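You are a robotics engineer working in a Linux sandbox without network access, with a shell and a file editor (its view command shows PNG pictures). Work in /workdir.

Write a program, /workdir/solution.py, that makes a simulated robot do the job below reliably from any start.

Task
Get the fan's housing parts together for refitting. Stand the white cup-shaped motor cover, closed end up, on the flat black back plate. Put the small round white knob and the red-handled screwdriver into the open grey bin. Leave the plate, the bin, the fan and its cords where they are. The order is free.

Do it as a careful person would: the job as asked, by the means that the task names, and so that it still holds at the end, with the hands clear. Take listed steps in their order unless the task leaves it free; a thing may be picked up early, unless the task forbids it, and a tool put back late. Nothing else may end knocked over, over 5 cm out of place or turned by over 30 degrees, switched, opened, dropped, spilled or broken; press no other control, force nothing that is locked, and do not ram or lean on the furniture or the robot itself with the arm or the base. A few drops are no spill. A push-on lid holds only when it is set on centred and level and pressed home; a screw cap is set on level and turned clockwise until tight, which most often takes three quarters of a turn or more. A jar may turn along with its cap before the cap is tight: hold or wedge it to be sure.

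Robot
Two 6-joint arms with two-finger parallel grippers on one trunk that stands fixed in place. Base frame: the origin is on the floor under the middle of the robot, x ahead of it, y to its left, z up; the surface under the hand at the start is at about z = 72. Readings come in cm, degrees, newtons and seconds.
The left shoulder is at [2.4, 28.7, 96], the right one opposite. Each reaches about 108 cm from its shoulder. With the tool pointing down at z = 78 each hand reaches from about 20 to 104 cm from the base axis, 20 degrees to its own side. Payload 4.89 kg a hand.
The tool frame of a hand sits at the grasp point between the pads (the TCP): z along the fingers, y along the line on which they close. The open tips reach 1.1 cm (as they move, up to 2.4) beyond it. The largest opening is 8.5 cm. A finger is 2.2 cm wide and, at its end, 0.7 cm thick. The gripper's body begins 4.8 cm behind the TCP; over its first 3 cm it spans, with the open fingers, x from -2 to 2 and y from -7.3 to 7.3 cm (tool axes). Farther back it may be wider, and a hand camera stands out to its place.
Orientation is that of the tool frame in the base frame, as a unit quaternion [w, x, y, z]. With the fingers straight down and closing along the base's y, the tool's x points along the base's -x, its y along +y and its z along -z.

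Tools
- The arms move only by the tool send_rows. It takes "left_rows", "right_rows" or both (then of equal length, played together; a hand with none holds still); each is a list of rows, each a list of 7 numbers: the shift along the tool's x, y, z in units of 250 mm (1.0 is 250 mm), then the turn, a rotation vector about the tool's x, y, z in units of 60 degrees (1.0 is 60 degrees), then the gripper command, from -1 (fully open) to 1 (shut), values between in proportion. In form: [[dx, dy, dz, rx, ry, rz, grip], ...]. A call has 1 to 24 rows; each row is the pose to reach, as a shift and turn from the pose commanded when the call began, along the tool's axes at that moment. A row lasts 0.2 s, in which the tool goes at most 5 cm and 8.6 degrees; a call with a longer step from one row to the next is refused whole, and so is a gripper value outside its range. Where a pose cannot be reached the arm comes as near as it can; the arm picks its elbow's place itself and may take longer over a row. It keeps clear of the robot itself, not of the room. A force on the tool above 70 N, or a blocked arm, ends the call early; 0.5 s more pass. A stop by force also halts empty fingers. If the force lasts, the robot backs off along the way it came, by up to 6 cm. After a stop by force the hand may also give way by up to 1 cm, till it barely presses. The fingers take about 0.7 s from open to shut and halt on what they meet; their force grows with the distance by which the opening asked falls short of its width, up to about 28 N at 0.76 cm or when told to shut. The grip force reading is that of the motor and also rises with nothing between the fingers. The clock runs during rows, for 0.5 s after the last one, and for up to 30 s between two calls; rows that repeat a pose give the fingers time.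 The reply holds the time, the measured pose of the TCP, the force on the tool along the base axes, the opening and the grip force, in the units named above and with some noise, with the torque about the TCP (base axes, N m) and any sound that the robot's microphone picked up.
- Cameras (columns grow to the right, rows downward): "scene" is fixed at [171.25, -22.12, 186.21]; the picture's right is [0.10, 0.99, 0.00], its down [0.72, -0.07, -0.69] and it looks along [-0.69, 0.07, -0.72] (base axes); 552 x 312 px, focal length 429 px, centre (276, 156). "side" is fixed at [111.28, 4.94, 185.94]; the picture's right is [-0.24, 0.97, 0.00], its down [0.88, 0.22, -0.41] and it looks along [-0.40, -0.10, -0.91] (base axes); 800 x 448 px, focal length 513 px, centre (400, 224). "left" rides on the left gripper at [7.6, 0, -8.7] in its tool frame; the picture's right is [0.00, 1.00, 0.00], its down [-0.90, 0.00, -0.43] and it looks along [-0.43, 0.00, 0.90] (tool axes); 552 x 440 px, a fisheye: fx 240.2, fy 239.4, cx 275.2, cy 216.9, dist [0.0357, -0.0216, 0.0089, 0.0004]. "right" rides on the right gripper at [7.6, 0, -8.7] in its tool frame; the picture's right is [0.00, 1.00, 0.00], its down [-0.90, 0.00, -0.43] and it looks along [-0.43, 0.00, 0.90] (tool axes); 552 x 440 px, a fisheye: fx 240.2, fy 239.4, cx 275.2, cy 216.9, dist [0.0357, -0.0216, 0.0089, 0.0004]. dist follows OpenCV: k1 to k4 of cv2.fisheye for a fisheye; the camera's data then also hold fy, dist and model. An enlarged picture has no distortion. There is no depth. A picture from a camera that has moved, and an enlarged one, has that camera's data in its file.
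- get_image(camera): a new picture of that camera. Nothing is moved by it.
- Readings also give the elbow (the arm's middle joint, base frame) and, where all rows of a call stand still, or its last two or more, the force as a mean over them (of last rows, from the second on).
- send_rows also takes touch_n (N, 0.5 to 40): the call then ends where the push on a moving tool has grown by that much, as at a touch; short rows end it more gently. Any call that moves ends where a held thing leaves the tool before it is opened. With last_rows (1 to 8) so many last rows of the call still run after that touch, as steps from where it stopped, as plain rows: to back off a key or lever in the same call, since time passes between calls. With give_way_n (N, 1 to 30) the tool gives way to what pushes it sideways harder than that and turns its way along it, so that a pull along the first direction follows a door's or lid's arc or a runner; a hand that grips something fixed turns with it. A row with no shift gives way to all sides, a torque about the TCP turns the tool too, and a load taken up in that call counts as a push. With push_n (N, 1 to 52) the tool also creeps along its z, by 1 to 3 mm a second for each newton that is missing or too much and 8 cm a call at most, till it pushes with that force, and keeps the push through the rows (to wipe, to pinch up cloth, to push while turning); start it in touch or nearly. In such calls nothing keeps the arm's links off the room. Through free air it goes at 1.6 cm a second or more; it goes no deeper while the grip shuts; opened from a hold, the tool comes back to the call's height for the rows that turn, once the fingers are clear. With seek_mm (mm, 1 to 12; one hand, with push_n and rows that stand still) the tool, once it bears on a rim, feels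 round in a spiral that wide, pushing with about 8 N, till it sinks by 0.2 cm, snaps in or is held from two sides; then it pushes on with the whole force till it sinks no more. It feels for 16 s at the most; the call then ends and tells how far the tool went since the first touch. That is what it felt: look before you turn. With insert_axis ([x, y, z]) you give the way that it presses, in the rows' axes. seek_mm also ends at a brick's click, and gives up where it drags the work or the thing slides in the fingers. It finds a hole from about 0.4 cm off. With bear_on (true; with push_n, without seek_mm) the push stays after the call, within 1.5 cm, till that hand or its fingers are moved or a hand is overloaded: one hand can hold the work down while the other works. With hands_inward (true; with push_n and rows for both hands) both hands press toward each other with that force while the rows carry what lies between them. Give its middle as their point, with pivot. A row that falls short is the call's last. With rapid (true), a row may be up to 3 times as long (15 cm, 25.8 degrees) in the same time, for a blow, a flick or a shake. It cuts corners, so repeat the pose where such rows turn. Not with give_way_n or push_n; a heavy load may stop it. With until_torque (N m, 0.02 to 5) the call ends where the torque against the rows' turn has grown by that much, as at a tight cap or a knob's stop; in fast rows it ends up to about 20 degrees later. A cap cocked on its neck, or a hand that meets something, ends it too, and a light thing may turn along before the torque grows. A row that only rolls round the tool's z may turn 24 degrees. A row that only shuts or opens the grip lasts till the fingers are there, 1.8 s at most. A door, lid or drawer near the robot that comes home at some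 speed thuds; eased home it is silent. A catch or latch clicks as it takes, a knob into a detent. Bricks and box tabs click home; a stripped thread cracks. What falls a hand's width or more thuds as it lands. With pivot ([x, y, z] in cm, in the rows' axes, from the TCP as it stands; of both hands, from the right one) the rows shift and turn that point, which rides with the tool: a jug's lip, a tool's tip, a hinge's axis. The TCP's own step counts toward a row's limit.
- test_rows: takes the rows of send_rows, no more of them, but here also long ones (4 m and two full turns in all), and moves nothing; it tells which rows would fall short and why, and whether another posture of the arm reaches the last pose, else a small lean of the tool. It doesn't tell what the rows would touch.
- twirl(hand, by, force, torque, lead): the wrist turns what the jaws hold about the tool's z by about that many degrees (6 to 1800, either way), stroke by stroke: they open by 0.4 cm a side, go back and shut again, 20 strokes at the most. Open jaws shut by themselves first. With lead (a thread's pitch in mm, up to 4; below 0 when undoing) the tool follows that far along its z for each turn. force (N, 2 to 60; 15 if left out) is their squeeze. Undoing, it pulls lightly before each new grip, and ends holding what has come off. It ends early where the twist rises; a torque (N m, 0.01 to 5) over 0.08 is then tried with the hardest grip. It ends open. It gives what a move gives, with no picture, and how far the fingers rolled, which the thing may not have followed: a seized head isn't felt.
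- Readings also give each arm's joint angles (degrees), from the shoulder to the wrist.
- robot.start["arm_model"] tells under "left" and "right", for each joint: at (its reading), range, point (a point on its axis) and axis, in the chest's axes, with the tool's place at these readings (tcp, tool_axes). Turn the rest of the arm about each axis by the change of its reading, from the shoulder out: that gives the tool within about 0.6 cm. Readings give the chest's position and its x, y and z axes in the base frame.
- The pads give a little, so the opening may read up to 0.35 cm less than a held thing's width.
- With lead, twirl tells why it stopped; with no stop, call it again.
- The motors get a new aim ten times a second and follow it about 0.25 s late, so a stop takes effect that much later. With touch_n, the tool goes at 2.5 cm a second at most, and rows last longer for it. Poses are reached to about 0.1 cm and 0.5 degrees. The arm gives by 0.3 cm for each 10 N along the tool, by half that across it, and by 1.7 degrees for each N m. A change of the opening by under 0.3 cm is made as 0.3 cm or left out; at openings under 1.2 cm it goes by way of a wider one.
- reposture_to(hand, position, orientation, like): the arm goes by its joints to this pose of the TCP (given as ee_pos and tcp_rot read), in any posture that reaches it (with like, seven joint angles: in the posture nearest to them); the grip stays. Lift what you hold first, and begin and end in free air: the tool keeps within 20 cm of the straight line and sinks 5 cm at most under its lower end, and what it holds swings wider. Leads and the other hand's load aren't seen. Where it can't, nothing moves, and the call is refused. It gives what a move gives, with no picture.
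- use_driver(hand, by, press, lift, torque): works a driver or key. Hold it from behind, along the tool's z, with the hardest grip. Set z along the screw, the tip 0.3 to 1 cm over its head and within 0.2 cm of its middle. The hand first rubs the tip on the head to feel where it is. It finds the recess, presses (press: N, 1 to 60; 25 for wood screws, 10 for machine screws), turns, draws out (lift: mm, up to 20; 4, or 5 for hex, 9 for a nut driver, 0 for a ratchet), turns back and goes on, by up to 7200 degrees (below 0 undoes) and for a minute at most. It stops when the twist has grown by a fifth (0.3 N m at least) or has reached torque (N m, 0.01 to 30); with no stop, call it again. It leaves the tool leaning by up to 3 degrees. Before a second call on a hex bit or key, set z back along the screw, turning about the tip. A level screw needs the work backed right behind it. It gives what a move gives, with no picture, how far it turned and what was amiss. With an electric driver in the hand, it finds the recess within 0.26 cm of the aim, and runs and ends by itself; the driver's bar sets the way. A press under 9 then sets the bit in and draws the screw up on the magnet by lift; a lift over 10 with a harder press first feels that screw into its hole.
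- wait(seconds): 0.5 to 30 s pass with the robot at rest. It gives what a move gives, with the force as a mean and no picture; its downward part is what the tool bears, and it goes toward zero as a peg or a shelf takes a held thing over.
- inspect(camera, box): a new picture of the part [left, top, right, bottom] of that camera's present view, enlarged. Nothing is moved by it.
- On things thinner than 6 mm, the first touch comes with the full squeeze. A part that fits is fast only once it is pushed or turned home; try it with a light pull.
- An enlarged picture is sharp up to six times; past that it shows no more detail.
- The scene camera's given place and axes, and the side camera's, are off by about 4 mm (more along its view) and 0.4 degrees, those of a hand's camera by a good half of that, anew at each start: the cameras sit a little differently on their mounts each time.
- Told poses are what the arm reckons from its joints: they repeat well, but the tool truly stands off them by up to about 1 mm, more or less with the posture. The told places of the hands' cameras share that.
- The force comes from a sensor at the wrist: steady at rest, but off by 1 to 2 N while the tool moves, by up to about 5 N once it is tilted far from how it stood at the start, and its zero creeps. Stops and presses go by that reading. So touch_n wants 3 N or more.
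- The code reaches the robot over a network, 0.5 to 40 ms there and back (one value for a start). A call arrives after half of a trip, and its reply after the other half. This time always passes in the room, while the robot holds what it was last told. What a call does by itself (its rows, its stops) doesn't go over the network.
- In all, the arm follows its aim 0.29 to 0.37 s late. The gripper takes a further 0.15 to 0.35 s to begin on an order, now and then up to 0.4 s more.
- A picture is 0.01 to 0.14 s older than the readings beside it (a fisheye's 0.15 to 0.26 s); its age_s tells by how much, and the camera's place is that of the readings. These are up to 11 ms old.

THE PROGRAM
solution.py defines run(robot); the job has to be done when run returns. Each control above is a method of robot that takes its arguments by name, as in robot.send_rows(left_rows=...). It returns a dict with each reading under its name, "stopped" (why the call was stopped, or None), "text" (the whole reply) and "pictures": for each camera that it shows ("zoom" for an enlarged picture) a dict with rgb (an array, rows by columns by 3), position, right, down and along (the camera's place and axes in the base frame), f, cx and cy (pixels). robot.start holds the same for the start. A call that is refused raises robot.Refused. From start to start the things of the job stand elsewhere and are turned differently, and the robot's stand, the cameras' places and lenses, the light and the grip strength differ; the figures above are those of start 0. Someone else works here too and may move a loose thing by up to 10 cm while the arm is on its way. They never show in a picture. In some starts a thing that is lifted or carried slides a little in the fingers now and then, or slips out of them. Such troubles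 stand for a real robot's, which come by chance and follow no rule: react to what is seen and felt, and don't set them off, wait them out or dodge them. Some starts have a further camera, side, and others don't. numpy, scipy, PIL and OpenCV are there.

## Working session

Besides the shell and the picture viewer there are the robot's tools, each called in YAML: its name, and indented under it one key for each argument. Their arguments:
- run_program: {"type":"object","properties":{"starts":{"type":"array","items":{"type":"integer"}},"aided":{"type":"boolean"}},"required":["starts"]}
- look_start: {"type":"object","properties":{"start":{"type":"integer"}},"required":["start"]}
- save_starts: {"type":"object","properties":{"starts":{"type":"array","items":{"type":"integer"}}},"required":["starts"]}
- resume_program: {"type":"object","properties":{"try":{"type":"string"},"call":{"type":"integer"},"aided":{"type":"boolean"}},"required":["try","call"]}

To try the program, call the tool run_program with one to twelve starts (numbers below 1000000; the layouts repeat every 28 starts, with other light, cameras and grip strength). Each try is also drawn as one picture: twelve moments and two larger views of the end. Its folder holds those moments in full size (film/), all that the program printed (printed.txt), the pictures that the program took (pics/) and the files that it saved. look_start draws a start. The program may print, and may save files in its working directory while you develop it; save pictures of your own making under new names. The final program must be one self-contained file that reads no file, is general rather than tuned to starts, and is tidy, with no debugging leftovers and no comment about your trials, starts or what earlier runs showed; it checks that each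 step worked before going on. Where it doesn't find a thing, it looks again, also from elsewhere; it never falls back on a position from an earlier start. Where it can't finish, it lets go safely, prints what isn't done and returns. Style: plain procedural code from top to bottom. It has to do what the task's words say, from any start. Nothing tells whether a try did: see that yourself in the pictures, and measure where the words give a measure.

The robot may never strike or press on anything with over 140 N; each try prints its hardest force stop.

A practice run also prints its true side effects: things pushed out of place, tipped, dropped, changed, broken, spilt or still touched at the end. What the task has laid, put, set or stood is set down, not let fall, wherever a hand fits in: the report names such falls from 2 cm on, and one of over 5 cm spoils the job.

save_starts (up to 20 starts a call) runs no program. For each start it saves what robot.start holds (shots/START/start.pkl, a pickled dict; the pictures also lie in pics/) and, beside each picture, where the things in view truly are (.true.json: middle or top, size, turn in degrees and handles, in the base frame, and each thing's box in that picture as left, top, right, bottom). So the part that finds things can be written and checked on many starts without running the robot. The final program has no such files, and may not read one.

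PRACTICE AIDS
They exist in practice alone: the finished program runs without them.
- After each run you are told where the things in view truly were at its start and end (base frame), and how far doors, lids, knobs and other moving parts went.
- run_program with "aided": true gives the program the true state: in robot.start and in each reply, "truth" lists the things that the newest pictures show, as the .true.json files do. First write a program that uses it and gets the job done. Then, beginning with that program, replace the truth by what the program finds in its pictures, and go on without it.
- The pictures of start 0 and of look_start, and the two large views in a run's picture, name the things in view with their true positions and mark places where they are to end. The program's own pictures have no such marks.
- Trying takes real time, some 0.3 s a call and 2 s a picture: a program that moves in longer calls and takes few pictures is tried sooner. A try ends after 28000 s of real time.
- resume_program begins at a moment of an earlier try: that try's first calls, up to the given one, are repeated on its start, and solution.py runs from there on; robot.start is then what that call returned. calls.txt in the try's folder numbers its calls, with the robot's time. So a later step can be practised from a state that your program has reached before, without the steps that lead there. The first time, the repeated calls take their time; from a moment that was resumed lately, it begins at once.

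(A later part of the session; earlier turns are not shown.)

View /workdir/dev/t.png

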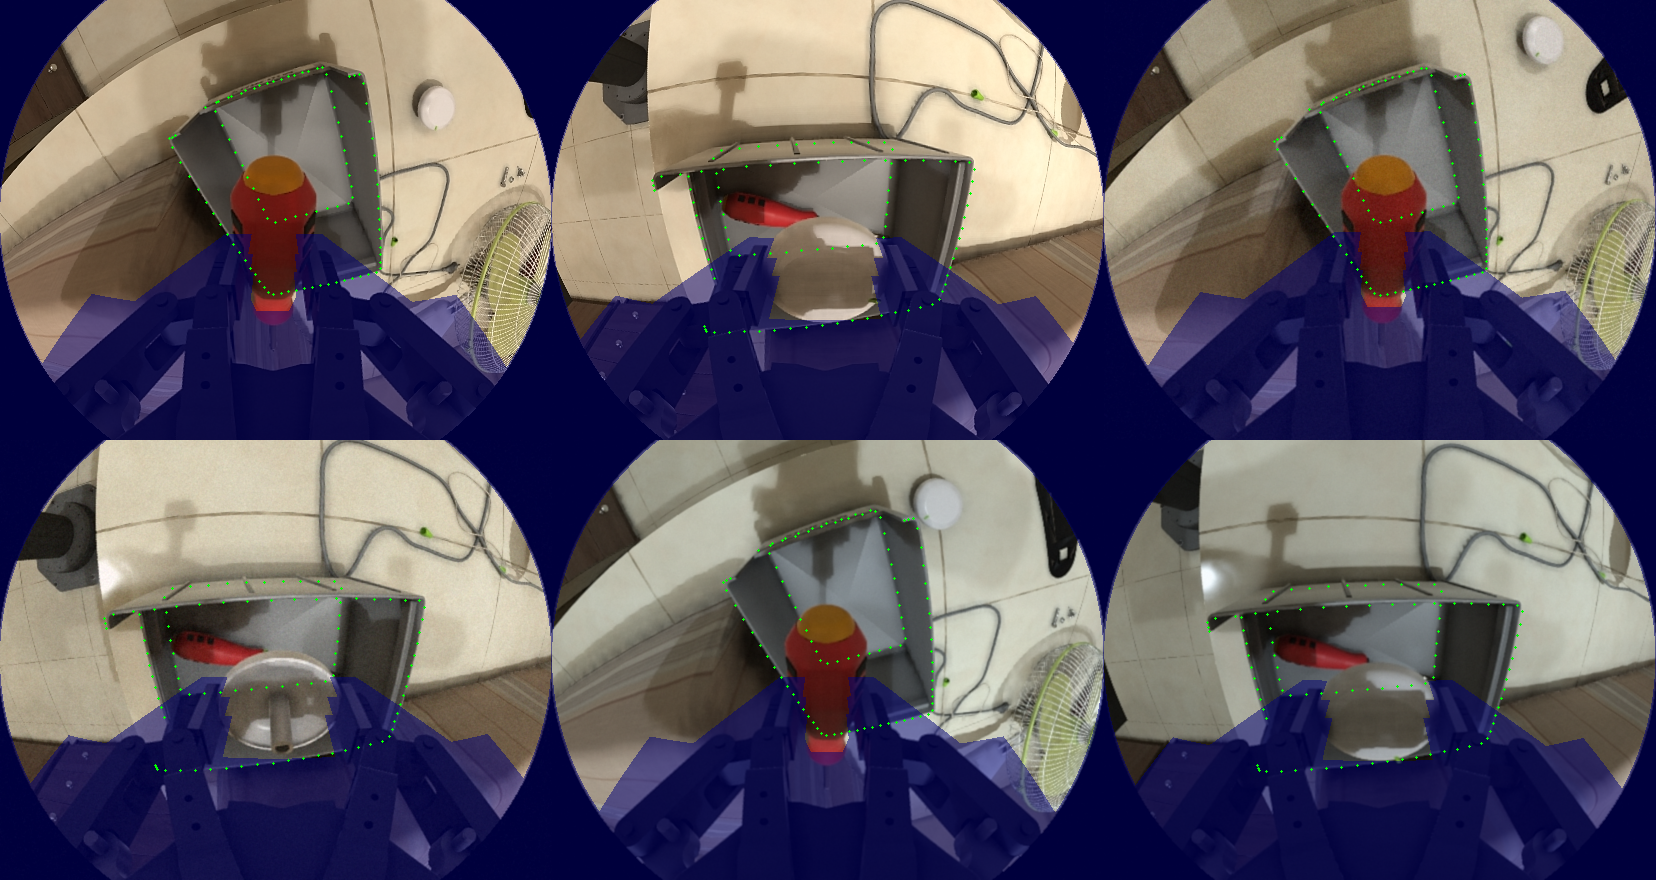

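```bash
cd /workdir; ls; wc -l src/*.py; cat src/a_head.py src/b_see.py
```

```text
__pycache__
dev
pics
runs
shots
solution.py
src
src_v1
start0
   62 src/a_head.py
  265 src/b_see.py
  169 src/c_move.py
  130 src/d_bin.py
  136 src/e_cover.py
  762 total
"""Stand the motor cover on the back plate; put the knob and the screwdriver into the bin.

The right hand carries the screwdriver and the knob.  The cover is wider than the jaws open,
so the left hand slides it up to the plate and both hands lift it between their open fingers.
Things are found by matching their outlines in the hand cameras' pictures.
Lengths are in cm, angles in degrees, forces in N, all in the base frame.
"""
import math
from functools import partial

import cv2
import numpy as np
from scipy.spatial.transform import Rotation

TABLE = 72.0
UP = np.array([0.0, 0.0, 1.0])
FINGERS_DOWN = np.diag([-1.0, 1.0, -1.0])
FULL_OPENING = 8.5
HANDS = ("left", "right")
ATTEMPTS = 5
TOUCH = 4.0

CLEAR_HEIGHT = 94.0
RIGHT_ARM_FOOT = (6.0, -42.0)
PARKED = {"left": (48.0, 30.0, 112.0), "right": (48.0, -30.0, 112.0)}
LOOKOUTS = {"left": [(50, 28, 112, 0), (50, 6, 112, 0), (48, 40, 108, -8), (44, 22, 104, 5), (58, 16, 106, -12)],
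            "right": [(52, -26, 112, 0), (52, -40, 110, 0), (50, -10, 110, 0), (66, -24, 108, 12), (62, -20, 102, -12)]}

SCREWDRIVER_LEAN = 16.0
HOLD_AZIMUTH, HOLD_HEIGHT, SQUEEZE = 80.0, 11.5, 12.0


# ---------------------------------------------------------------- geometry

def turn(axis, angle):
    return Rotation.from_rotvec(np.asarray(axis, float) * angle, degrees=True).as_matrix()


def heading(angle):
    angle = np.radians(angle)
    return np.stack([np.cos(angle), np.sin(angle), np.zeros_like(angle)], -1)


def bearing(vector):
    return math.degrees(math.atan2(vector[1], vector[0]))


def wrap(angle):
    return (angle + 180.0) % 360.0 - 180.0


def at_height(place, z):
    return np.array([place[0], place[1], z], float)


def apart(a, b):
    return math.hypot(a[0] - b[0], a[1] - b[1])


def normalised(vectors):
    return vectors / (np.linalg.norm(vectors, axis=-1, keepdims=True) + 1e-9)


# ---------------------------------------------------------------- pictures

def bend(view, angle):
    k = view["dist"]
    square = angle * angle
    return angle * (1 + square * (k[0] + square * (k[1] + square * (k[2] + square * k[3]))))


def project(view, points):
    """Pixel columns and rows of points in space."""
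    axes = np.stack([view["right"], view["down"], view["along"]], 1)
    x, y, z = np.moveaxis((points - view["position"]) @ axes, -1, 0)
    if view.get("model") == "fisheye":
        radius = np.hypot(x, y) + 1e-9
        scale = bend(view, np.arctan2(radius, z)) / radius
    else:
        scale = 1.0 / np.maximum(z, 0.1)
    return view["cx"] + view["f"] * x * scale, view["cy"] + view.get("fy", view["f"]) * y * scale


def pixel_rays(view):
    """The direction in space of every pixel."""
    rows, columns = np.indices(view["rgb"].shape[:2])
    x = (columns - view["cx"]) / view["f"]
    y = (rows - view["cy"]) / view.get("fy", view["f"])
    z = np.ones_like(x)
    if view.get("model") == "fisheye":
        radius = np.hypot(x, y) + 1e-9
        angles = np.linspace(0.0, 1.8, 200)
        z = radius / np.tan(np.interp(radius, bend(view, angles), angles))
    axes = np.stack([view["right"], view["down"], view["along"]])
    return normalised(np.stack([x, y, z], -1) @ axes)


def make_view(picture, tcp, axes, opening):
    """A hand camera's picture with the mask of its free pixels and its colour classes."""
    view = dict(picture, edges={})
    view["rays"] = pixel_rays(view)
    eye = axes.T @ (view["position"] - tcp)
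    rays = view["rays"] @ axes
    free = view["rays"] @ view["along"] > 0.44
    for face in (1.3, 0.0, -1.3):
        depth = (face - eye[0]) / np.minimum(rays[..., 0], -1e-3)
        side = np.abs(eye[1] + depth * rays[..., 1]) - opening / 2
        ahead = eye[2] + depth * rays[..., 2] - fingertip_reach(opening)
        finger = (ahead < 0.4) & (side > -0.4 + 0.4 * np.minimum(ahead + 3.5, 0)) & (side < 1.2 - 0.5 * ahead)
        free &= ~(finger | ((ahead < -5.0) & (side < 6.0)))
    view["free"] = free.astype(np.float32)
    colour = cv2.GaussianBlur(view["rgb"].astype(np.float32), (0, 0), 1.2)
    grey = colour.mean(2)
    red, green, blue = np.moveaxis(colour / colour[free & (grey >= np.percentile(grey[free], 70))].mean(0), -1, 0)
    tone = (red + green + blue) / 3
    view["red"] = (red > 1.9 * np.maximum(green, blue) + 0.03).astype(np.float32)
    view["black"] = (tone < 0.27).astype(np.float32) * (1 - view["red"])
    view["grey"] = ((tone > 0.12) & (tone < 0.85) & (red < 1.25 * blue)).astype(np.float32)
    view["white"] = ((tone > 0.33) & (red < 1.7 * blue)).astype(np.float32)
    return view


def fingertip_reach(opening):
    """How far the tips stand out beyond the TCP."""
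    return float(np.interp(opening, [0.0, 3.1, 6.2, 8.5], [2.4, 2.15, 1.7, 1.1]))


def edge_field(view, blur):
    """Edge direction (as a doubled angle) times distinctness, so that faint edges count fully."""
    blur = max(1.0, round(blur * 2) / 2)
    if blur not in view["edges"]:
        red, green, blue = np.moveaxis(view["rgb"].astype(np.float32), -1, 0)
        xx = yy = xy = 0.0
        for layer in (red + green + blue, red - green, red + green - 2 * blue):
            layer = cv2.GaussianBlur(layer, (0, 0), blur)
            gx, gy = cv2.Sobel(layer, -1, 1, 0), cv2.Sobel(layer, -1, 0, 1)
            noise = np.percentile((gx * gx + gy * gy)[view["free"] > 0], 40) + 4.0 / blur ** 2
            xx, yy, xy = xx + gx * gx / noise, yy + gy * gy / noise, xy + gx * gy / noise
        size = 2 * round(blur) + 1
        strongest = cv2.dilate(xx + yy, np.ones((size, size), np.uint8)) + 12.0
        view["edges"][blur] = np.dstack([(xx - yy) / strongest, 2 * xy / strongest]) * view["free"][..., None]
    return view["edges"][blur]


def sample(layer, columns, rows):
    return cv2.remap(layer, columns.astype(np.float32), rows.astype(np.float32), cv2.INTER_LINEAR)


# ---------------------------------------------------------------- shapes
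# An outline is an array of rows (point, direction, thickness) in the thing's own frame, running
# counterclockwise seen from above.  Its silhouette lies that thickness outside each point.

def arc(x, radius, z, start, end, count, thickness=0.0):
    angles = start + (end - start) * (np.arange(count) + 0.5) / count
    return np.c_[radius * heading(angles) + [x, 0, z], heading(angles + 90), np.full(count, thickness)]


def line(start, end, count, thickness=0.0):
    points = np.linspace(start, end, 2 * count + 1)[1::2]
    return np.c_[points, np.tile(normalised(np.subtract(end, start, dtype=float)), (count, 1)), np.zeros(count) + thickness]


def patch(xs, ys, z):
    return np.array([[x, y, z] for x in xs for y in ys], float)


def polyline(corners, counts):
    return np.vstack([line(a, b, count) for a, b, count in zip(corners, corners[1:], counts)])


def rests(height, yaws=(0.0,), roll=0.0):
    return [(height, yaw, roll) for yaw in yaws]


def plate_outline():
    side = 90 + math.degrees(math.asin((PLATE_WIDE - PLATE_NARROW) / PLATE_LENGTH))
    a, b = PLATE_WIDE * heading(side), PLATE_NARROW * heading(side) - [PLATE_LENGTH, 0, 0]
    return np.vstack([arc(0, PLATE_WIDE, 0, -side, side, 20), line(a, b, 10),
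                      arc(-PLATE_LENGTH, PLATE_NARROW, 0, side, 360 - side, 12), line(b * [1, -1, 1], a * [1, -1, 1], 10)])


def screwdriver_outline():
    profile = [(-5.1, 1.4), (-3.5, 1.58), (-1.0, 1.55), (1.0, 1.3), (3.0, 0.97), (4.4, 1.0)]
    parts = [arc(-5.15, 0.0, 0, 110, 250, 10, 0.9), arc(4.3, 0.0, -0.2, -50, 50, 4, 0.9),
             line([6, 0, -0.3], [15, 0, -0.8], 6, 0.3), line([15, 0, -0.8], [6, 0, -0.3], 6, 0.3)]
    for (x0, r0), (x1, r1) in zip(profile, profile[1:]):
        radii = np.linspace(r0, r1, 7)[1::2]
        parts += [line([x0, 0, 0], [x1, 0, 0], 3, radii), line([x1, 0, 0], [x0, 0, 0], 3, radii[::-1])]
    return np.vstack(parts)


def pad_outline():
    corners = np.array([[1, 5.05, 0.2], [1, 5.05, 1], [1, 4.25, 1], [-1, 4.25, 1], [-1, 4.25, -2.6]])
    return np.vstack([polyline(corners * [1, side, 1], (3, 6, 8, 10)) for side in (1, -1)])


def bin_outline():
    rim = [[x, y, BIN_HEIGHT] for x, y in ((-11.8, -6.4), (-11.8, -7.4), (11.5, -7.4), (11.5, 7.4), (-11.8, 7.4), (-11.8, 6.4))]
    floor = [[x, y, BIN_FLOOR] for x, y in ((-11.0, -6.9), (9.65, -6.9), (9.65, 6.9), (-11.0, 6.9), (-11.0, -6.9))]
    return np.vstack([polyline(rim, (3, 16, 14, 16, 3)), polyline(floor, (10, 8, 10, 8)),
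                      line([-11.85, 6.4, 6.4], [-11.85, -6.4, 6.4], 10)])


PLATE_WIDE, PLATE_NARROW, PLATE_LENGTH, PLATE_SEAT = 6.75, 4.4, 14.5, 0.6
BIN_HALF_LENGTH, BIN_HALF_WIDTH, BIN_HEIGHT, BIN_FLOOR = 11.75, 7.5, 12.6, 0.4
COVER_HEIGHT, COVER_FOOT = 14.6, 6.3

# A pose is (x, y, z, yaw, roll).  The origins: the middle of the knob's rim, the foot of the cover
# and of the bin, the middle of the plate's wide end, and the gripping place on the screwdriver's handle.
# The knob may rest on its stem, on its cap or tipped over on its rim.
KNOB = dict(name="knob", colour="white", steps=[1, 1, 0, 12, 0], least=0.45,
            rests=rests(2.65) + rests(0.85) + rests(2.2, range(0, 360, 20), 42.0),
            outline=arc(0, 2.75, 0, 0, 360, 48, 0.35), inside=patch([-1.4, 0, 1.4], [-1.4, 0, 1.4], 0.4))
COVER = dict(name="motor cover", colour="white", steps=[1, 1, 0, 0, 0], least=0.35, rests=rests(0.0) + rests(PLATE_SEAT), wall=(5.25, 5.9),
             outline=arc(0, 4.0, 13.3, 0, 360, 64, 1.1), inside=patch([-2.8, 0, 2.8], [-2.8, 0, 2.8], COVER_HEIGHT))
PLATE = dict(name="back plate", colour="black", steps=[1, 1, 0, 5, 0], least=0.4, rests=rests(0.0, range(0, 360, 6)),
             outline=plate_outline(), inside=patch([-10, -7, -4, 0, 4], [-3.5, 0, 3.5], 0.6))
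SCREWDRIVER = dict(name="screwdriver", colour="red", steps=[1, 1, 0, 8, 0], least=0.35, rests=rests(1.55, range(0, 360, 9)),
                   outline=screwdriver_outline(), inside=patch([-4, -2, 0, 2, 4], [0], 0.4))
BIN = dict(name="bin", colour="grey", steps=[1, 1, 0, 5, 4], least=0.35, rests=rests(0.3, range(-84, 90, 6)),
           outline=bin_outline(), inside=patch([-6, -2, 2, 6, 9], [-4, 0, 4], 8))
KNOB.update(approach=FULL_OPENING, shut=2.5, widths=(3.1, 6.8), lift=16.0)
SCREWDRIVER.update(approach=5.2, shut=0.0, widths=(2.3, 3.7), lift=22.0)
PADS = dict(colour="free", steps=[1, 1, 1, 0, 0], outline=pad_outline(), inside=patch([0], [-4.25, 4.25], -1))


def placed(poses, points, shift=True):
    """Points of a thing's own frame at each of the poses."""
    yaw, roll = np.radians(poses[:, 3:4]), np.radians(poses[:, 4:5])
    y = points[:, 1] * np.cos(roll) - points[:, 2] * np.sin(roll)
    z = points[:, 1] * np.sin(roll) + points[:, 2] * np.cos(roll)
    world = np.stack([points[:, 0] * np.cos(yaw) - y * np.sin(yaw), points[:, 0] * np.sin(yaw) + y * np.cos(yaw), z], -1)
    return world + poses[:, None, :3] if shift else world


def silhouette(shape, poses, eye):
    points = placed(poses, shape["outline"][:, :3])
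    directions = placed(poses, shape["outline"][:, 3:6], shift=False)
    points += shape["outline"][:, 6:] * normalised(np.cross(directions, eye - points))
    if "wall" in shape:
        # Seen from the side, a cup's wall and foot take the place of the near part of its top edge.
        top, foot = shape["wall"]
        level = (eye - poses[:, :3]) * [1, 1, 0]
        distance = np.linalg.norm(level, axis=1)[:, None]
        facing = np.degrees(np.arctan2(level[:, 1:2], level[:, :1]))
        edge = top - (foot - top) * (eye[2] - poses[:, 2:3] - 13.5) / 13.0
        half = np.degrees(np.arccos(np.clip(edge / (distance + 1e-6), -1, 1)))
        angles = np.degrees(np.arctan2(shape["outline"][:, 1], shape["outline"][:, 0]))
        share = wrap(angles - facing) / (half + 1e-6)
        near = (np.abs(share) < 1) & (distance > 9)
        on_wall = (np.abs(share) > 0.25)[..., None]
        height = (0.5 + 13.0 * np.clip((np.abs(share) - 0.25) / 0.75, 0, 1))[..., None]
        outward = heading(facing + half * np.clip(share / 0.25, -1, 1))
        wall = poses[:, None, :3] + (foot + (top - foot) * (height - 0.5) / 13.0) * outward + height * UP
        along = np.where(on_wall, UP + outward * (top - foot) / 13.0, np.cross(UP, outward))
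        points, directions = np.where(near[..., None], wall, points), np.where(near[..., None], along, directions)
    return points, directions


def colour_match(shape, views, poses):
    points = placed(poses, shape["inside"])
    good = seen = 0.0
    for view in views:
        pixels = project(view, points)
        free = sample(view["free"], *pixels)
        good, seen = good + (sample(view[shape["colour"]], *pixels) * free).sum(1), seen + free.sum(1)
    return good / np.maximum(seen, 0.5 * len(shape["inside"]))


def match(shape, views, poses, slack):
    """How well the pictures show the shape at each pose, from 0 to 1, within about slack cm."""
    good = seen = 0.0
    normals = placed(poses, UP[None], shift=False)[:, 0]
    for view in views:
        points, directions = silhouette(shape, poses, view["position"])
        columns, rows = project(view, points)
        ahead = project(view, points + 0.05 * directions)
        doubled = 2 * np.arctan2(ahead[0] - columns, rows - ahead[1])
        distance = np.linalg.norm(np.median(points[:, 0], 0) - view["position"])
        field = sample(edge_field(view, slack * view["f"] / distance), columns, rows)
        # An outline seen edge-on would fit any straight line, so it counts for less.
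        facing = np.minimum(np.abs((normals * normalised(view["position"] - poses[:, :3])).sum(1)) / 0.65, 1.0)
        good = good + facing * (field[..., 0] * np.cos(doubled) + field[..., 1] * np.sin(doubled)).mean(1)
        seen = seen + sample(view["free"], columns, rows).mean(1)
    return good / np.maximum(seen, 0.7 * len(views)) * colour_match(shape, views, poses) * (0.6 + 0.4 * normals[:, 2])


def refine(shape, views, pose, slack):
    """Climb from a pose to the best match near it."""
    choices = [[0, -step, step] if step else [0] for step in shape["steps"]]
    moves = np.stack(np.meshgrid(*choices, indexing="ij"), -1).reshape(-1, 5)
    for size in (slack, slack / 2, slack / 4):
        for _ in range(12):
            scores = match(shape, views, pose + size * moves, slack)
            pose = pose + size * moves[scores.argmax()]
            if scores.argmax() == 0:
                break
    return pose, float(scores.max())


def search(shape, views, near, span, ground=TABLE):
    """The shape's best pose on the ground within span of a place, and how well it matches."""
    spacing = 1.0 if len(shape["rests"]) > 30 else 0.5
    offsets = np.arange(-span, span, spacing)
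    places = patch(near[0] + offsets, near[1] + offsets, ground)
    poses = np.vstack([np.c_[places + height * UP, np.tile((yaw, roll), (len(places), 1))] for height, yaw, roll in shape["rests"]])
    colours = np.concatenate([colour_match(shape, views, part) for part in np.array_split(poses, 1 + len(poses) // 20000)])
    poses = poses[colours >= max(0.4, 0.75 * colours.max())]
    if not len(poses):
        return None, 0.0
    scores = np.concatenate([match(shape, views, part, 0.6 * spacing) for part in np.array_split(poses, 1 + len(poses) // 4000)])
    fits = []
    for _ in range(8):
        pose = poses[scores.argmax()]
        scores[(np.hypot(*(poses - pose)[:, :2].T) < 2.0) & (np.abs(wrap(poses[:, 3] - pose[3])) < 25) & (poses[:, 2] == pose[2])] = -1
        fits.append(refine(shape, views, refine(shape, views, pose, 0.35)[0], 0.15))
    return max(fits, key=lambda fit: fit[1])


def camera_shift(picture, tcp, axes):
    """How far a hand camera sits off its stated place, in the tool frame, judged by the open pads."""
    view = dict(picture, edges={}, free=np.ones(picture["rgb"].shape[:2], np.float32))
    view.update({key: axes.T @ picture[key] for key in ("right", "down", "along")}, position=axes.T @ (picture["position"] - tcp))
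    steps = np.arange(-1.0, 1.01, 0.1)
    poses = np.stack(np.meshgrid(steps, steps, steps, [0], [0], indexing="ij"), -1).reshape(-1, 5)
    pose, score = refine(PADS, [view], poses[match(PADS, [view], poses, 0.08).argmax()], 0.04)
    return -pose[:3] if score > 0.4 else np.zeros(3)
```

```bash
cd /workdir; cat src/c_move.py src/d_bin.py
```

```text
# ---------------------------------------------------------------- moving
# The rig is a dict with the robot, its last readings, the openings asked and the cameras' shifts.

def stance(azimuth, lean):
    """Tool axes with the camera toward the azimuth and the wrist leaning that way."""
    return turn(UP, azimuth + 180.0) @ turn([0, 1, 0], -lean) @ FINGERS_DOWN


def tool(rig, hand):
    w, x, y, z = rig["readings"][hand + "_tcp_rot"]
    return np.array(rig["readings"][hand + "_ee_pos"], float), Rotation.from_quat([x, y, z, w]).as_matrix()


def opening(rig, hand):
    return rig["readings"][hand + "_gripper_width"]


def force(rig, hand):
    return np.array(rig["readings"][hand + "_contact_force"], float)


def play(rig, paths, touch=None):
    """Send each hand along its list of (shift, turn) in the base frame; tells whether a touch ended that."""
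    call = {} if touch is None else {"touch_n": touch}
    for hand, path in paths.items():
        axes = tool(rig, hand)[1]
        grip = 1.0 - 2.0 * rig["asked"][hand] / FULL_OPENING
        call[hand + "_rows"] = [[*map(float, shift @ axes / 25.0), *map(float, rotation @ axes / 60.0), grip]
                                for shift, rotation in path]
    rig["readings"] = rig["robot"].send_rows(**call)
    stopped = rig["readings"]["stopped"]
    if stopped and not (touch and "as much as was asked" in stopped):
        raise RuntimeError(stopped)
    return bool(stopped)


def tilt_and_spin(axes):
    """Tool axes as a tilt vector and a spin, counted from the middle of the wrist's range."""
    pivot = np.cross(-UP, axes[:, 2])
    tilt = normalised(pivot) * math.degrees(math.atan2(np.linalg.norm(pivot), -axes[2, 2]))
    return np.r_[tilt, bearing(-(turn(tilt, -1.0) @ axes)[:, 0])]


def move(rig, goals, step=4.0, touch=None):
    """Take hands straight toward their (place, axes); tells whether they got there."""
    while True:
        ways = {}
        for hand, (place, axes) in goals.items():
            here, now = tool(rig, hand)
            ways[hand] = place - here, now, tilt_and_spin(now), tilt_and_spin(axes) - tilt_and_spin(now)
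        count = math.ceil(max(max(np.linalg.norm(shift) / step, (np.linalg.norm(change[:3]) + abs(change[3])) / 8.0, 1)
                              for shift, _, _, change in ways.values()))
        paths = {hand: [] for hand in goals}
        for share in np.minimum(np.arange(1, min(count + 1, 20) + 1) / count, 1.0):
            for hand, (shift, now, begin, change) in ways.items():
                angles = begin + share * change
                rotation = turn(angles[:3], 1.0) @ turn(UP, angles[3]) @ FINGERS_DOWN @ now.T
                paths[hand].append((share * shift, Rotation.from_matrix(rotation).as_rotvec(degrees=True)))
        if play(rig, paths, touch):
            return False
        for hand, path in paths.items():
            if np.linalg.norm(tool(rig, hand)[0] - goals[hand][0] + ways[hand][0] - path[-1][0]) > 1.0:
                return False
        if count <= 20:
            return True


def arrive(rig, goals, step=4.0, touch=None):
    if not move(rig, goals, step, touch):
        raise RuntimeError(rig["readings"]["stopped"] or "a hand fell short of its goal")


def nudge(rig, shifts, step=1.0, touch=None):
    """Shift hands from where they were last told to be, which keeps a squeeze between them."""
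    count = int(np.clip(math.ceil(max(map(np.linalg.norm, shifts.values())) / step), 1, 22))
    shares = np.minimum(np.arange(1, count + 3) / count, 1.0)
    return play(rig, {hand: [(share * shift, np.zeros(3)) for share in shares] for hand, shift in shifts.items()}, touch)


def set_opening(rig, hand, width):
    rig["asked"][hand] = width
    nudge(rig, {hand: np.zeros(3)})


def rise(rig, hand, z):
    """Draw a hand back along its fingers up to that height."""
    place, axes = tool(rig, hand)
    if place[2] < z - 0.5:
        move(rig, {hand: (place + (z - place[2]) * axes[:, 2] / axes[2, 2], axes)}, step=2.5)


def park(rig, hand):
    rise(rig, hand, CLEAR_HEIGHT)
    if np.linalg.norm(tool(rig, hand)[0] - PARKED[hand]) > 1.0:
        move(rig, {hand: (np.array(PARKED[hand]), FINGERS_DOWN)})


# ---------------------------------------------------------------- looking

def look(rig, hand):
    place, axes = tool(rig, hand)
    picture = dict(rig["robot"].get_image(camera=hand)["pictures"][hand])
    picture["position"] = picture["position"] + axes @ rig["camera shift"][hand]
    return make_view(picture, place, axes, opening(rig, hand))


def past(view, cover):
    """The view without the part that the cover hides, if its pose is known."""
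    if cover is not None:
        ring = cover[:3] + 5.9 * heading(np.arange(0.0, 360.0, 20.0))
        pixels = np.stack(project(view, np.vstack([ring, ring + COVER_HEIGHT * UP])), -1)
        cv2.fillConvexPoly(view["free"], cv2.convexHull(pixels.astype(np.int32)), 0.0)
    return dict(view, edges={})


def sight(shape, views, near, span=12.0):
    """The shape's pose if the views show it near that place, else None."""
    pose, score = search(shape, views, near, span)
    return pose if score >= shape["least"] else None


def find(rig, hand, shape, cover=None):
    """Search the table from one lookout after another, until a picture leaves no doubt."""
    fits = []
    for x, y, z, lean in LOOKOUTS[hand]:
        move(rig, {hand: (np.array([x, y, z]), stance(180.0, lean))})
        fits.append(search(shape, [past(look(rig, hand), cover)], (x + 14.0 + lean, y), 33.0))
        if fits[-1][1] > shape["least"] + 0.1:
            break
    pose, score = max(fits, key=lambda fit: fit[1])
    if score < shape["least"]:
        raise RuntimeError(f"the {shape['name']} is nowhere in sight")
    return pose


def hover_over(rig, shape, pose, goals, height):
    """Follow a thing at goals(pose, height), clear above everything, until a picture shows it where expected."""
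    for _ in range(5):
        hands = goals(pose, height)
        move(rig, hands, step=3.0)
        pose, expected = sight(shape, [look(rig, hand) for hand in hands], pose), pose
        if pose is None:
            break
        if apart(pose, expected) < 2.0:
            return pose
    raise RuntimeError(f"the {shape['name']} is not where it was")


def come_down(rig, shape, pose, goals, height):
    """Go down to goals(pose, 0), with a close look at that height on the way."""
    for _ in range(4):
        hands = goals(pose, height)
        arrive(rig, hands, step=1.0, touch=TOUCH + 1.0)
        expected = pose
        pose, score = search(shape, [look(rig, hand) for hand in hands], expected, 8.0)
        if score < 0.7 * shape["least"] or apart(pose, expected) > 2.5:
            break
        if apart(pose, expected) < 0.6:
            arrive(rig, goals(pose, 1.0), step=1.0, touch=TOUCH)
            move(rig, goals(pose, 0.0), step=0.5, touch=TOUCH)
            return pose
    raise RuntimeError(f"the {shape['name']} is not where it was")


def frame_of(pose):
    """The origin and axes of a thing's own frame."""
    return pose[:3], turn(UP, pose[3]) @ turn([1, 0, 0], pose[4])


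# ---------------------------------------------------------------- the screwdriver and the knob

def view_bin(rig, box):
    """The bin's pose as seen from straight above; box is where it was seen last, if anywhere."""
    for _ in range(4):
        if box is None:
            box = find(rig, "right", BIN)
        move(rig, {"right": (at_height(box[:3] + 8.0 * heading(box[3]), 99.0), stance(box[3] + 180.0, -12.0))})
        box, expected = sight(BIN, [look(rig, "right")], box), box
        if box is not None and apart(box, expected) < 1.5:
            return box
    raise RuntimeError("the bin is not where it was")


def off_bin(pose, box):
    """The level way from the nearest point of the bin to a thing, which is zero inside."""
    axes = turn(UP, box[3])
    offset = at_height(pose - box, 0.0) @ axes
    half = np.array([BIN_HALF_LENGTH, BIN_HALF_WIDTH, 0.0])
    return axes @ (offset - np.clip(offset, -half, half))


def screwdriver_grasp(pose, back):
    """The right hand on the handle, drawn back along the fingers; it leans more to reach further."""
    lean = np.interp(apart(pose, RIGHT_ARM_FOOT), [97.5, 106.0], [SCREWDRIVER_LEAN, 42.0])
    axes = stance(pose[3] + 180.0, lean)
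    return {"right": (pose[:3] - (1.0 + back) * axes[:, 2], axes)}


def knob_grasp(pose, above, box, facing=None):
    """The right hand round the knob: camera and wrist away from the bin, the jaws across a tipped knob's slope."""
    away = off_bin(pose, box)
    freedom = np.interp(np.linalg.norm(away), [6.0, 13.0], [0.0, 1.0])
    azimuth = bearing(away) % 360.0
    azimuth += freedom * wrap((90.0 if facing is None else facing) - azimuth)
    height = 3.2 if pose[2] > TABLE + 2.5 else 2.0
    axes = stance(np.clip(azimuth % 360.0, 35.0, 325.0), np.interp(np.linalg.norm(away), [4.0, 8.0], [12.0, 2.0]))
    return {"right": (at_height(pose, TABLE + height + above), axes)}


def check_hold(rig, shape):
    if not shape["widths"][0] < opening(rig, "right") < shape["widths"][1]:
        raise RuntimeError(f"the {shape['name']} is not in the fingers")


def pick_up(rig, shape, pose, box):
    rig["asked"]["right"] = shape["approach"]
    grasp = screwdriver_grasp if shape is SCREWDRIVER else partial(knob_grasp, box=box)
    pose = hover_over(rig, shape, pose, grasp, 17.0)
    if shape is KNOB and pose[4]:
        grasp = partial(grasp, facing=pose[3] - 90.0)
        pose = hover_over(rig, shape, pose, grasp, 17.0)
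    rig["way out"] = grasp(pose, 17.0)
    pose = come_down(rig, shape, pose, grasp, 7.0)
    set_opening(rig, "right", shape["shut"])
    check_hold(rig, shape)
    rig["taken from"] = partial(grasp, pose)
    arrive(rig, grasp(pose, 4.0), step=1.0)
    arrive(rig, grasp(pose, shape["lift"]), step=2.5)
    rig["way out"] = None
    check_hold(rig, shape)


def set_in_bin(rig, shape, box):
    """The screwdriver goes in slantwise, past the ledge on the back wall, and the knob beside it."""
    origin, axes = frame_of(box)
    floor = origin + BIN_FLOOR * axes[:, 2]
    if shape is SCREWDRIVER:
        slant = axes @ turn(UP, -19.0)
        tool_axes = slant @ stance(180.0, SCREWDRIVER_LEAN)
        place = floor + axes @ [10.4, -5.9, 1.55] - 15.9 * slant[:, 0] - tool_axes[:, 2]
        way = [(-1.4, 0, 20.0), (-1.4, 0, 8.0), (0, 0, 6.0), (0, 0, 1.0), (0, 0, -1.0)]
    else:
        tool_axes = axes @ turn([0, 1, 0], -10.0) @ stance(90.0, 0.0)
        place = floor + axes @ [-1.5, 3.0, 3.2]
        way = [(0, 0, 15.0), (0, 0, 1.0), (0, 0, -1.3)]
    goals = [{"right": (place + axes @ offset, tool_axes)} for offset in way]
    arrive(rig, goals[0], step=3.0)
    check_hold(rig, shape)
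    look(rig, "right")
    rig["way out"] = goals[0]
    for goal in goals[1:]:
        if not move(rig, goal, step=0.4 if goal is goals[-1] else 1.5, touch=TOUCH):
            break
    if (tool(rig, "right")[0] - place) @ axes[:, 2] > 1.8:
        raise RuntimeError(f"the {shape['name']} met something on its way into the bin")
    check_hold(rig, shape)
    let_go(rig)


def let_go(rig):
    rig["taken from"] = None
    set_opening(rig, "right", min(FULL_OPENING, opening(rig, "right") + 1.3))


def back_out(rig):
    """Bring the right hand out into the open, empty: what it still holds goes back where it was."""
    holding = rig["taken from"] is not None and opening(rig, "right") > rig["asked"]["right"] + 0.5
    if not holding and rig["asked"]["right"] < 4.0:
        let_go(rig)
    way_out, rig["way out"] = rig["way out"], None
    if way_out is not None:
        move(rig, way_out, step=2.0)
    if holding:
        rise(rig, "right", 103.0)
        arrive(rig, rig["taken from"](28.0), step=3.0)
        move(rig, rig["taken from"](-0.3), step=1.0, touch=2 * TOUCH)
        let_go(rig)
    rig["taken from"] = None
    rise(rig, "right", CLEAR_HEIGHT)
    rig["asked"]["right"] = FULL_OPENING


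def bring_to_bin(rig, shape):
    for attempt in range(ATTEMPTS + 1):
        try:
            back_out(rig)
            park(rig, "left")
            rig["bin"] = view_bin(rig, rig["bin"])
            pose = find(rig, "right", shape)
            if not off_bin(pose, rig["bin"]).any():
                return True
            if attempt < ATTEMPTS:
                pick_up(rig, shape, pose, rig["bin"])
                set_in_bin(rig, shape, rig["bin"])
        except rig["troubles"] as trouble:
            print(f"{shape['name']}: {trouble}")
    return False
```

```bash
cd /workdir; cat src/e_cover.py dev/hooks.py dev/mk.sh; cat dev/base.py
```

```text
# ---------------------------------------------------------------- the cover

def gap_to_plate(place, plate):
    """The room between the foot of a cover standing at that place and the plate."""
    shares = np.linspace(0.0, 1.0, 15)
    middles = plate[:2] - shares[:, None] * PLATE_LENGTH * heading(plate[3])[:2]
    radii = PLATE_WIDE + shares * (PLATE_NARROW - PLATE_WIDE)
    return float(np.min(np.linalg.norm(middles - place[:2], axis=1) - radii)) - COVER_FOOT


def beside(cover, azimuth, distance, above=0.0):
    return cover[:3] + distance * heading(azimuth) + (HOLD_HEIGHT + above) * UP


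def view_plate(rig, plate):
    """The poses of the plate and, if it stands near, of the cover, as seen from above the plate's narrow end."""
    cover = None
    for _ in range(4):
        if plate is None:
            plate = find(rig, "left", PLATE, cover)
        move(rig, {"left": (at_height(plate[:3] - 13.0 * heading(plate[3]) + [3.0, 0, 0], 104.0), FINGERS_DOWN)})
        view = look(rig, "left")
        cover = sight(COVER, [view], plate, 24.0)
        plate, expected = sight(PLATE, [past(view, cover)], plate), plate
        if plate is not None and apart(plate, expected) < 1.5:
            return plate, cover
    raise RuntimeError("the plate is not where it was")


def slide_cover(rig, cover, plate):
    """Push the cover toward the plate in the fork of the open left hand, which leans over it to spare the wall."""
    def course(cover):
        return np.clip(bearing(plate - cover), -130.0, -90.0)

    def behind(cover, above, distance=5.6, travel=0.0):
        azimuth = course(cover) + 195.0
        return {"left": (beside(cover, azimuth, distance, above) + travel * heading(course(cover)), stance(azimuth + 180.0, 15.0))}

    cover = come_down(rig, COVER, hover_over(rig, COVER, cover, behind, 16.0), behind, 8.0)
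    way = heading(course(cover))
    travel = 0.0
    while gap_to_plate(cover[:3] + travel * way, plate) > 3.5 and (plate - cover)[:3] @ way > travel + 6.0:
        travel += 0.5
    arrive(rig, behind(cover, 0.0, 4.3), step=0.5, touch=TOUCH + 1.0)
    arrive(rig, behind(cover, 0.0, 4.3, travel), step=0.8, touch=TOUCH + 1.0)
    move(rig, behind(cover, 0.0, 5.8, travel), step=0.7)


def squeeze(rig, idle):
    """How hard the hands press on the cover between them."""
    return (force(rig, "left") - idle["left"] - force(rig, "right") + idle["right"]) @ heading(HOLD_AZIMUTH) / 2


def close_in(rig, idle, room):
    """Bring the hands together by at most room each, until they squeeze firmly."""
    while (missing := SQUEEZE - squeeze(rig, idle)) > 2.0:
        step = min(0.25, missing / 30.0)
        room -= step
        if room < 0:
            raise RuntimeError("the cover is not between the hands")
        nudge(rig, {"left": -step * heading(HOLD_AZIMUTH), "right": step * heading(HOLD_AZIMUTH)})


def carry_cover(rig, cover, plate):
    """Lift the cover between the open fingers of both hands and stand it on the plate's wide end."""
    def astride(cover, above):
        return {"left": (beside(cover, HOLD_AZIMUTH, 5.4, above), stance(HOLD_AZIMUTH, 12.0)),
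                "right": (beside(cover, HOLD_AZIMUTH + 180.0, 6.0, above), stance(HOLD_AZIMUTH + 180.0, 35.0))}

    move(rig, {"left": astride(cover, 16.0)["left"]})
    cover = come_down(rig, COVER, hover_over(rig, COVER, cover, astride, 16.0), astride, 8.0)
    nudge(rig, {"left": np.zeros(3), "right": np.zeros(3)})
    idle = {hand: force(rig, hand) for hand in HANDS}
    rig["between hands"] = True
    close_in(rig, idle, 2.2)
    lift = TABLE + 2.2 - cover[2]
    nudge(rig, {hand: lift * UP for hand in HANDS}, step=0.5)
    way = at_height(plate - cover, 0.0)
    legs = math.ceil(np.linalg.norm(way) / 6.0)
    for _ in range(legs):
        close_in(rig, idle, 0.25)
        nudge(rig, {hand: way / legs for hand in HANDS})
    close_in(rig, idle, 0.25)


def release_cover(rig):
    """Lower the cover until it stands, part the hands and raise them."""
    if rig["between hands"]:
        rig["between hands"] = False
        weight = sum(force(rig, hand)[2] for hand in HANDS)
        while sum(force(rig, hand)[2] for hand in HANDS) < weight + 2.5 and tool(rig, "left")[0][2] > TABLE + HOLD_HEIGHT - 0.3:
            nudge(rig, {hand: -0.2 * UP for hand in HANDS})
        nudge(rig, {"left": 2.0 * heading(HOLD_AZIMUTH), "right": -2.0 * heading(HOLD_AZIMUTH)}, step=0.3)
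    low = {hand: tool(rig, hand) for hand in HANDS if tool(rig, hand)[0][2] < CLEAR_HEIGHT - 0.5}
    if low:
        move(rig, {hand: (at_height(place, CLEAR_HEIGHT + 2.0), axes) for hand, (place, axes) in low.items()}, step=2.0)


def bring_to_plate(rig):
    plate = None
    for attempt in range(ATTEMPTS + 2):
        try:
            release_cover(rig)
            park(rig, "right")
            plate, cover = view_plate(rig, plate)
            if cover is None:
                cover = find(rig, "left", COVER)
            if apart(cover, plate) < 1.2:
                return True
            if attempt <= ATTEMPTS:
                far = gap_to_plate(cover, plate) > 7.0 and cover[1] > plate[1] + 12.0
                (slide_cover if far else carry_cover)(rig, cover, plate)
        except rig["troubles"] as trouble:
            print(f"motor cover: {trouble}")
    return False


# ---------------------------------------------------------------- the job

def run(robot):
    rig = {"robot": robot, "readings": robot.start, "troubles": (RuntimeError, robot.Refused),
           "asked": dict.fromkeys(HANDS, FULL_OPENING), "camera shift": {},
           "bin": None, "taken from": None, "way out": None, "between hands": False}
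    for hand in HANDS:
        rig["camera shift"][hand] = camera_shift(robot.start["pictures"][hand], *tool(rig, hand))
    undone = [shape["name"] for shape in (SCREWDRIVER, KNOB) if not bring_to_bin(rig, shape)]
    if not bring_to_plate(rig):
        undone.append(COVER["name"])
    try:
        for hand in HANDS:
            park(rig, hand)
    except rig["troubles"] as trouble:
        print(f"parking the hands: {trouble}")
    print("Not done: " + ", ".join(undone) if undone else "Done.")


# ================= DEV HOOKS
import pickle as _pk, time as _tm
np.set_printoptions(precision=2, suppress=True, linewidth=200)
_LOG = []; _T = {}; _R = {}
_play, _look, _search, _run = play, look, search, run
def _f(v, n=1): return '[' + ' '.join(f'{x:.{n}f}' for x in v) + ']'
def play(rig, paths, touch=None):
    import sys
    who = [sys._getframe(i).f_code.co_name for i in (1, 2, 3)]
    try: return _play(rig, paths, touch)
    finally:
        r = rig['readings']
        _LOG.append(('move', who, {k: v for k, v in r.items() if k not in ('pictures', 'truth', 'text')}, dict(_T)))
        _R['f'].write(f"{r['time']:.1f} {who[2]}/{who[1]} " + ' '.join(f"{h[0].upper()}{_f(r[h+'_ee_pos'])} F{_f(r[h+'_contact_force'])} w{r[h+'_gripper_width']}" for h in paths) + f" {(r['stopped'] or '')[:160]}\n"); _R['f'].flush()
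def look(rig, hand):
    robot = rig['robot']; got = {}
    class P:
        def get_image(self, camera):
            got['r'] = robot.get_image(camera=camera); return got['r']
    v = _look(dict(rig, robot=P()), hand)
    _T.update({t['name']: t for t in got['r'].get('truth', [])})
    v['n'] = len(_LOG)
    if rig['taken from'] is not None:
        _p, _a = tool(rig, hand)
        for _n in ('speed knob', 'cross-head screwdriver'):
            _t = _T.get(_n)
            if _t and np.linalg.norm(_t['centre'] - _p) < 12: _R['f'].write(f"      held#{len(_LOG)} {_n} in tool {_f((_t['centre'] - _p) @ _a, 2)} tilt {_t['tilt']}\n")
    _LOG.append(('look', hand, dict({k: x for k, x in v.items() if k in got['r']['pictures'][hand]}, tool=(*tool(rig, hand), opening(rig, hand))), dict(_T)))
    return v
def true_pose(shape,T):
    t = T.get({'knob': 'speed knob', 'bin': 'parts bin', 'screwdriver': 'cross-head screwdriver'}.get(shape['name'], shape['name']))
    if not t: return None
    c = np.array(t['centre']); yaw = t['yaw'] - 90; n = shape['name']
    if n == 'back plate': return np.r_[(c + 6.05 * heading(yaw))[:2], 72, yaw, 0]
    if n == 'screwdriver':
        return np.r_[(c - 5.0 * heading(yaw) * np.sin(np.radians(t['tilt'])))[:2], c[2] - 5.0 * np.cos(np.radians(t['tilt'])), yaw, 0]
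    if n == 'bin': return np.r_[c[0], c[1] + 6.25 * np.sin(np.radians(t['tilt'])), c[2] - 6.25, yaw + 180, t['tilt']]
    if n == 'knob':
        a = np.array(t['handles'][0]) - c; tl = np.radians(t['tilt']); b = bearing(a) if 3 < t['tilt'] < 177 else -90
        return np.r_[c + 0.9 * (np.sin(tl) * heading(b) + np.cos(tl) * UP), b + 90, t['tilt'] % 180]
    return np.r_[c[:2], t['foot_top_z'][0], 0, t['tilt']]
def _true(shape): return true_pose(shape,_T)
def search(shape, views, *a, **k):
    t0 = _tm.time(); p, s = _search(shape, views, *a, **k); q = _true(shape)
    e = '' if p is None or q is None else ' err ' + _f([*(p - q)[:3], wrap((p - q)[3]), (p - q)[4]], 2)
    _LOG.append(('fit', shape['name'], [v.get('n') for v in views], p, s, a, k, q))
    _R['f'].write(f"      see#{len(_LOG)-1} {shape['name']} {None if p is None else _f(p)} score {s:.2f}{e} {_tm.time()-t0:.1f}s\n"); _R['f'].flush()
    return p, s
def run(robot):
    _LOG.clear(); _T.clear(); _R['f'] = open('trace.txt', 'w')
    _T.update({t['name']: t for t in robot.start.get('truth', [])})
    try: _run(robot)
    finally: _pk.dump((robot.start['arm_model'], _LOG), open('log.pkl', 'wb'))
#!/bin/bash
cd /workdir; cat src/[a-z]_*.py > solution.py; [ "$1" = final ] || cat dev/hooks.py >> solution.py; python -m py_compile solution.py && wc -l solution.py
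import pickle,glob,time,sys,json,os
for _f in sorted(glob.glob('/workdir/src/[a-z]_*.py')): exec(open(_f).read())
exec(open('/workdir/dev/truth.py').read())
np.set_printoptions(precision=2,suppress=True,linewidth=200)
SH={s['name']:s for s in (KNOB,COVER,PLATE,SCREWDRIVER,BIN)}
def rd(d): return pickle.load(open(d+'/log.pkl','rb'))[1]
def VV(L,n): c=L[n][2]; return make_view(c,*c['tool'])
def F(v,n=1): return 'None' if v is None else '['+' '.join(f'{x:.{n}f}' for x in v)+']'
def err(p,q):
    if p is None or q is None: return None
    e=p-q; e[3]=wrap(e[3]); return e
def draw(view,shape,pose,im=None,col=(0,255,0)):
    if im is None:
        im=view['rgb'][...,::-1].copy(); im[view['free']==0]=im[view['free']==0]//2+np.array([60,0,0],np.uint8)
    if pose is None: return im
    u,v=project(view,silhouette(shape,pose[None],view['position'])[0][0])
    for a,b in zip(u,v): cv2.circle(im,(int(round(a)),int(round(b))),1,col,-1)
    return im
def sheet(ims,cols,size=400,f='/workdir/dev/t.png'):
    o=[]
    for im in ims:
        k=size/im.shape[1]; o.append(cv2.resize(im,None,fx=k,fy=k,interpolation=cv2.INTER_AREA))
    H=max(i.shape[0] for i in o); o=[np.pad(i,((0,H-i.shape[0]),(0,size-i.shape[1]),(0,0))) for i in o]
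    while len(o)%cols: o.append(o[0]*0)
    cv2.imwrite(f,np.vstack([np.hstack(o[i:i+cols]) for i in range(0,len(o),cols)]))
```

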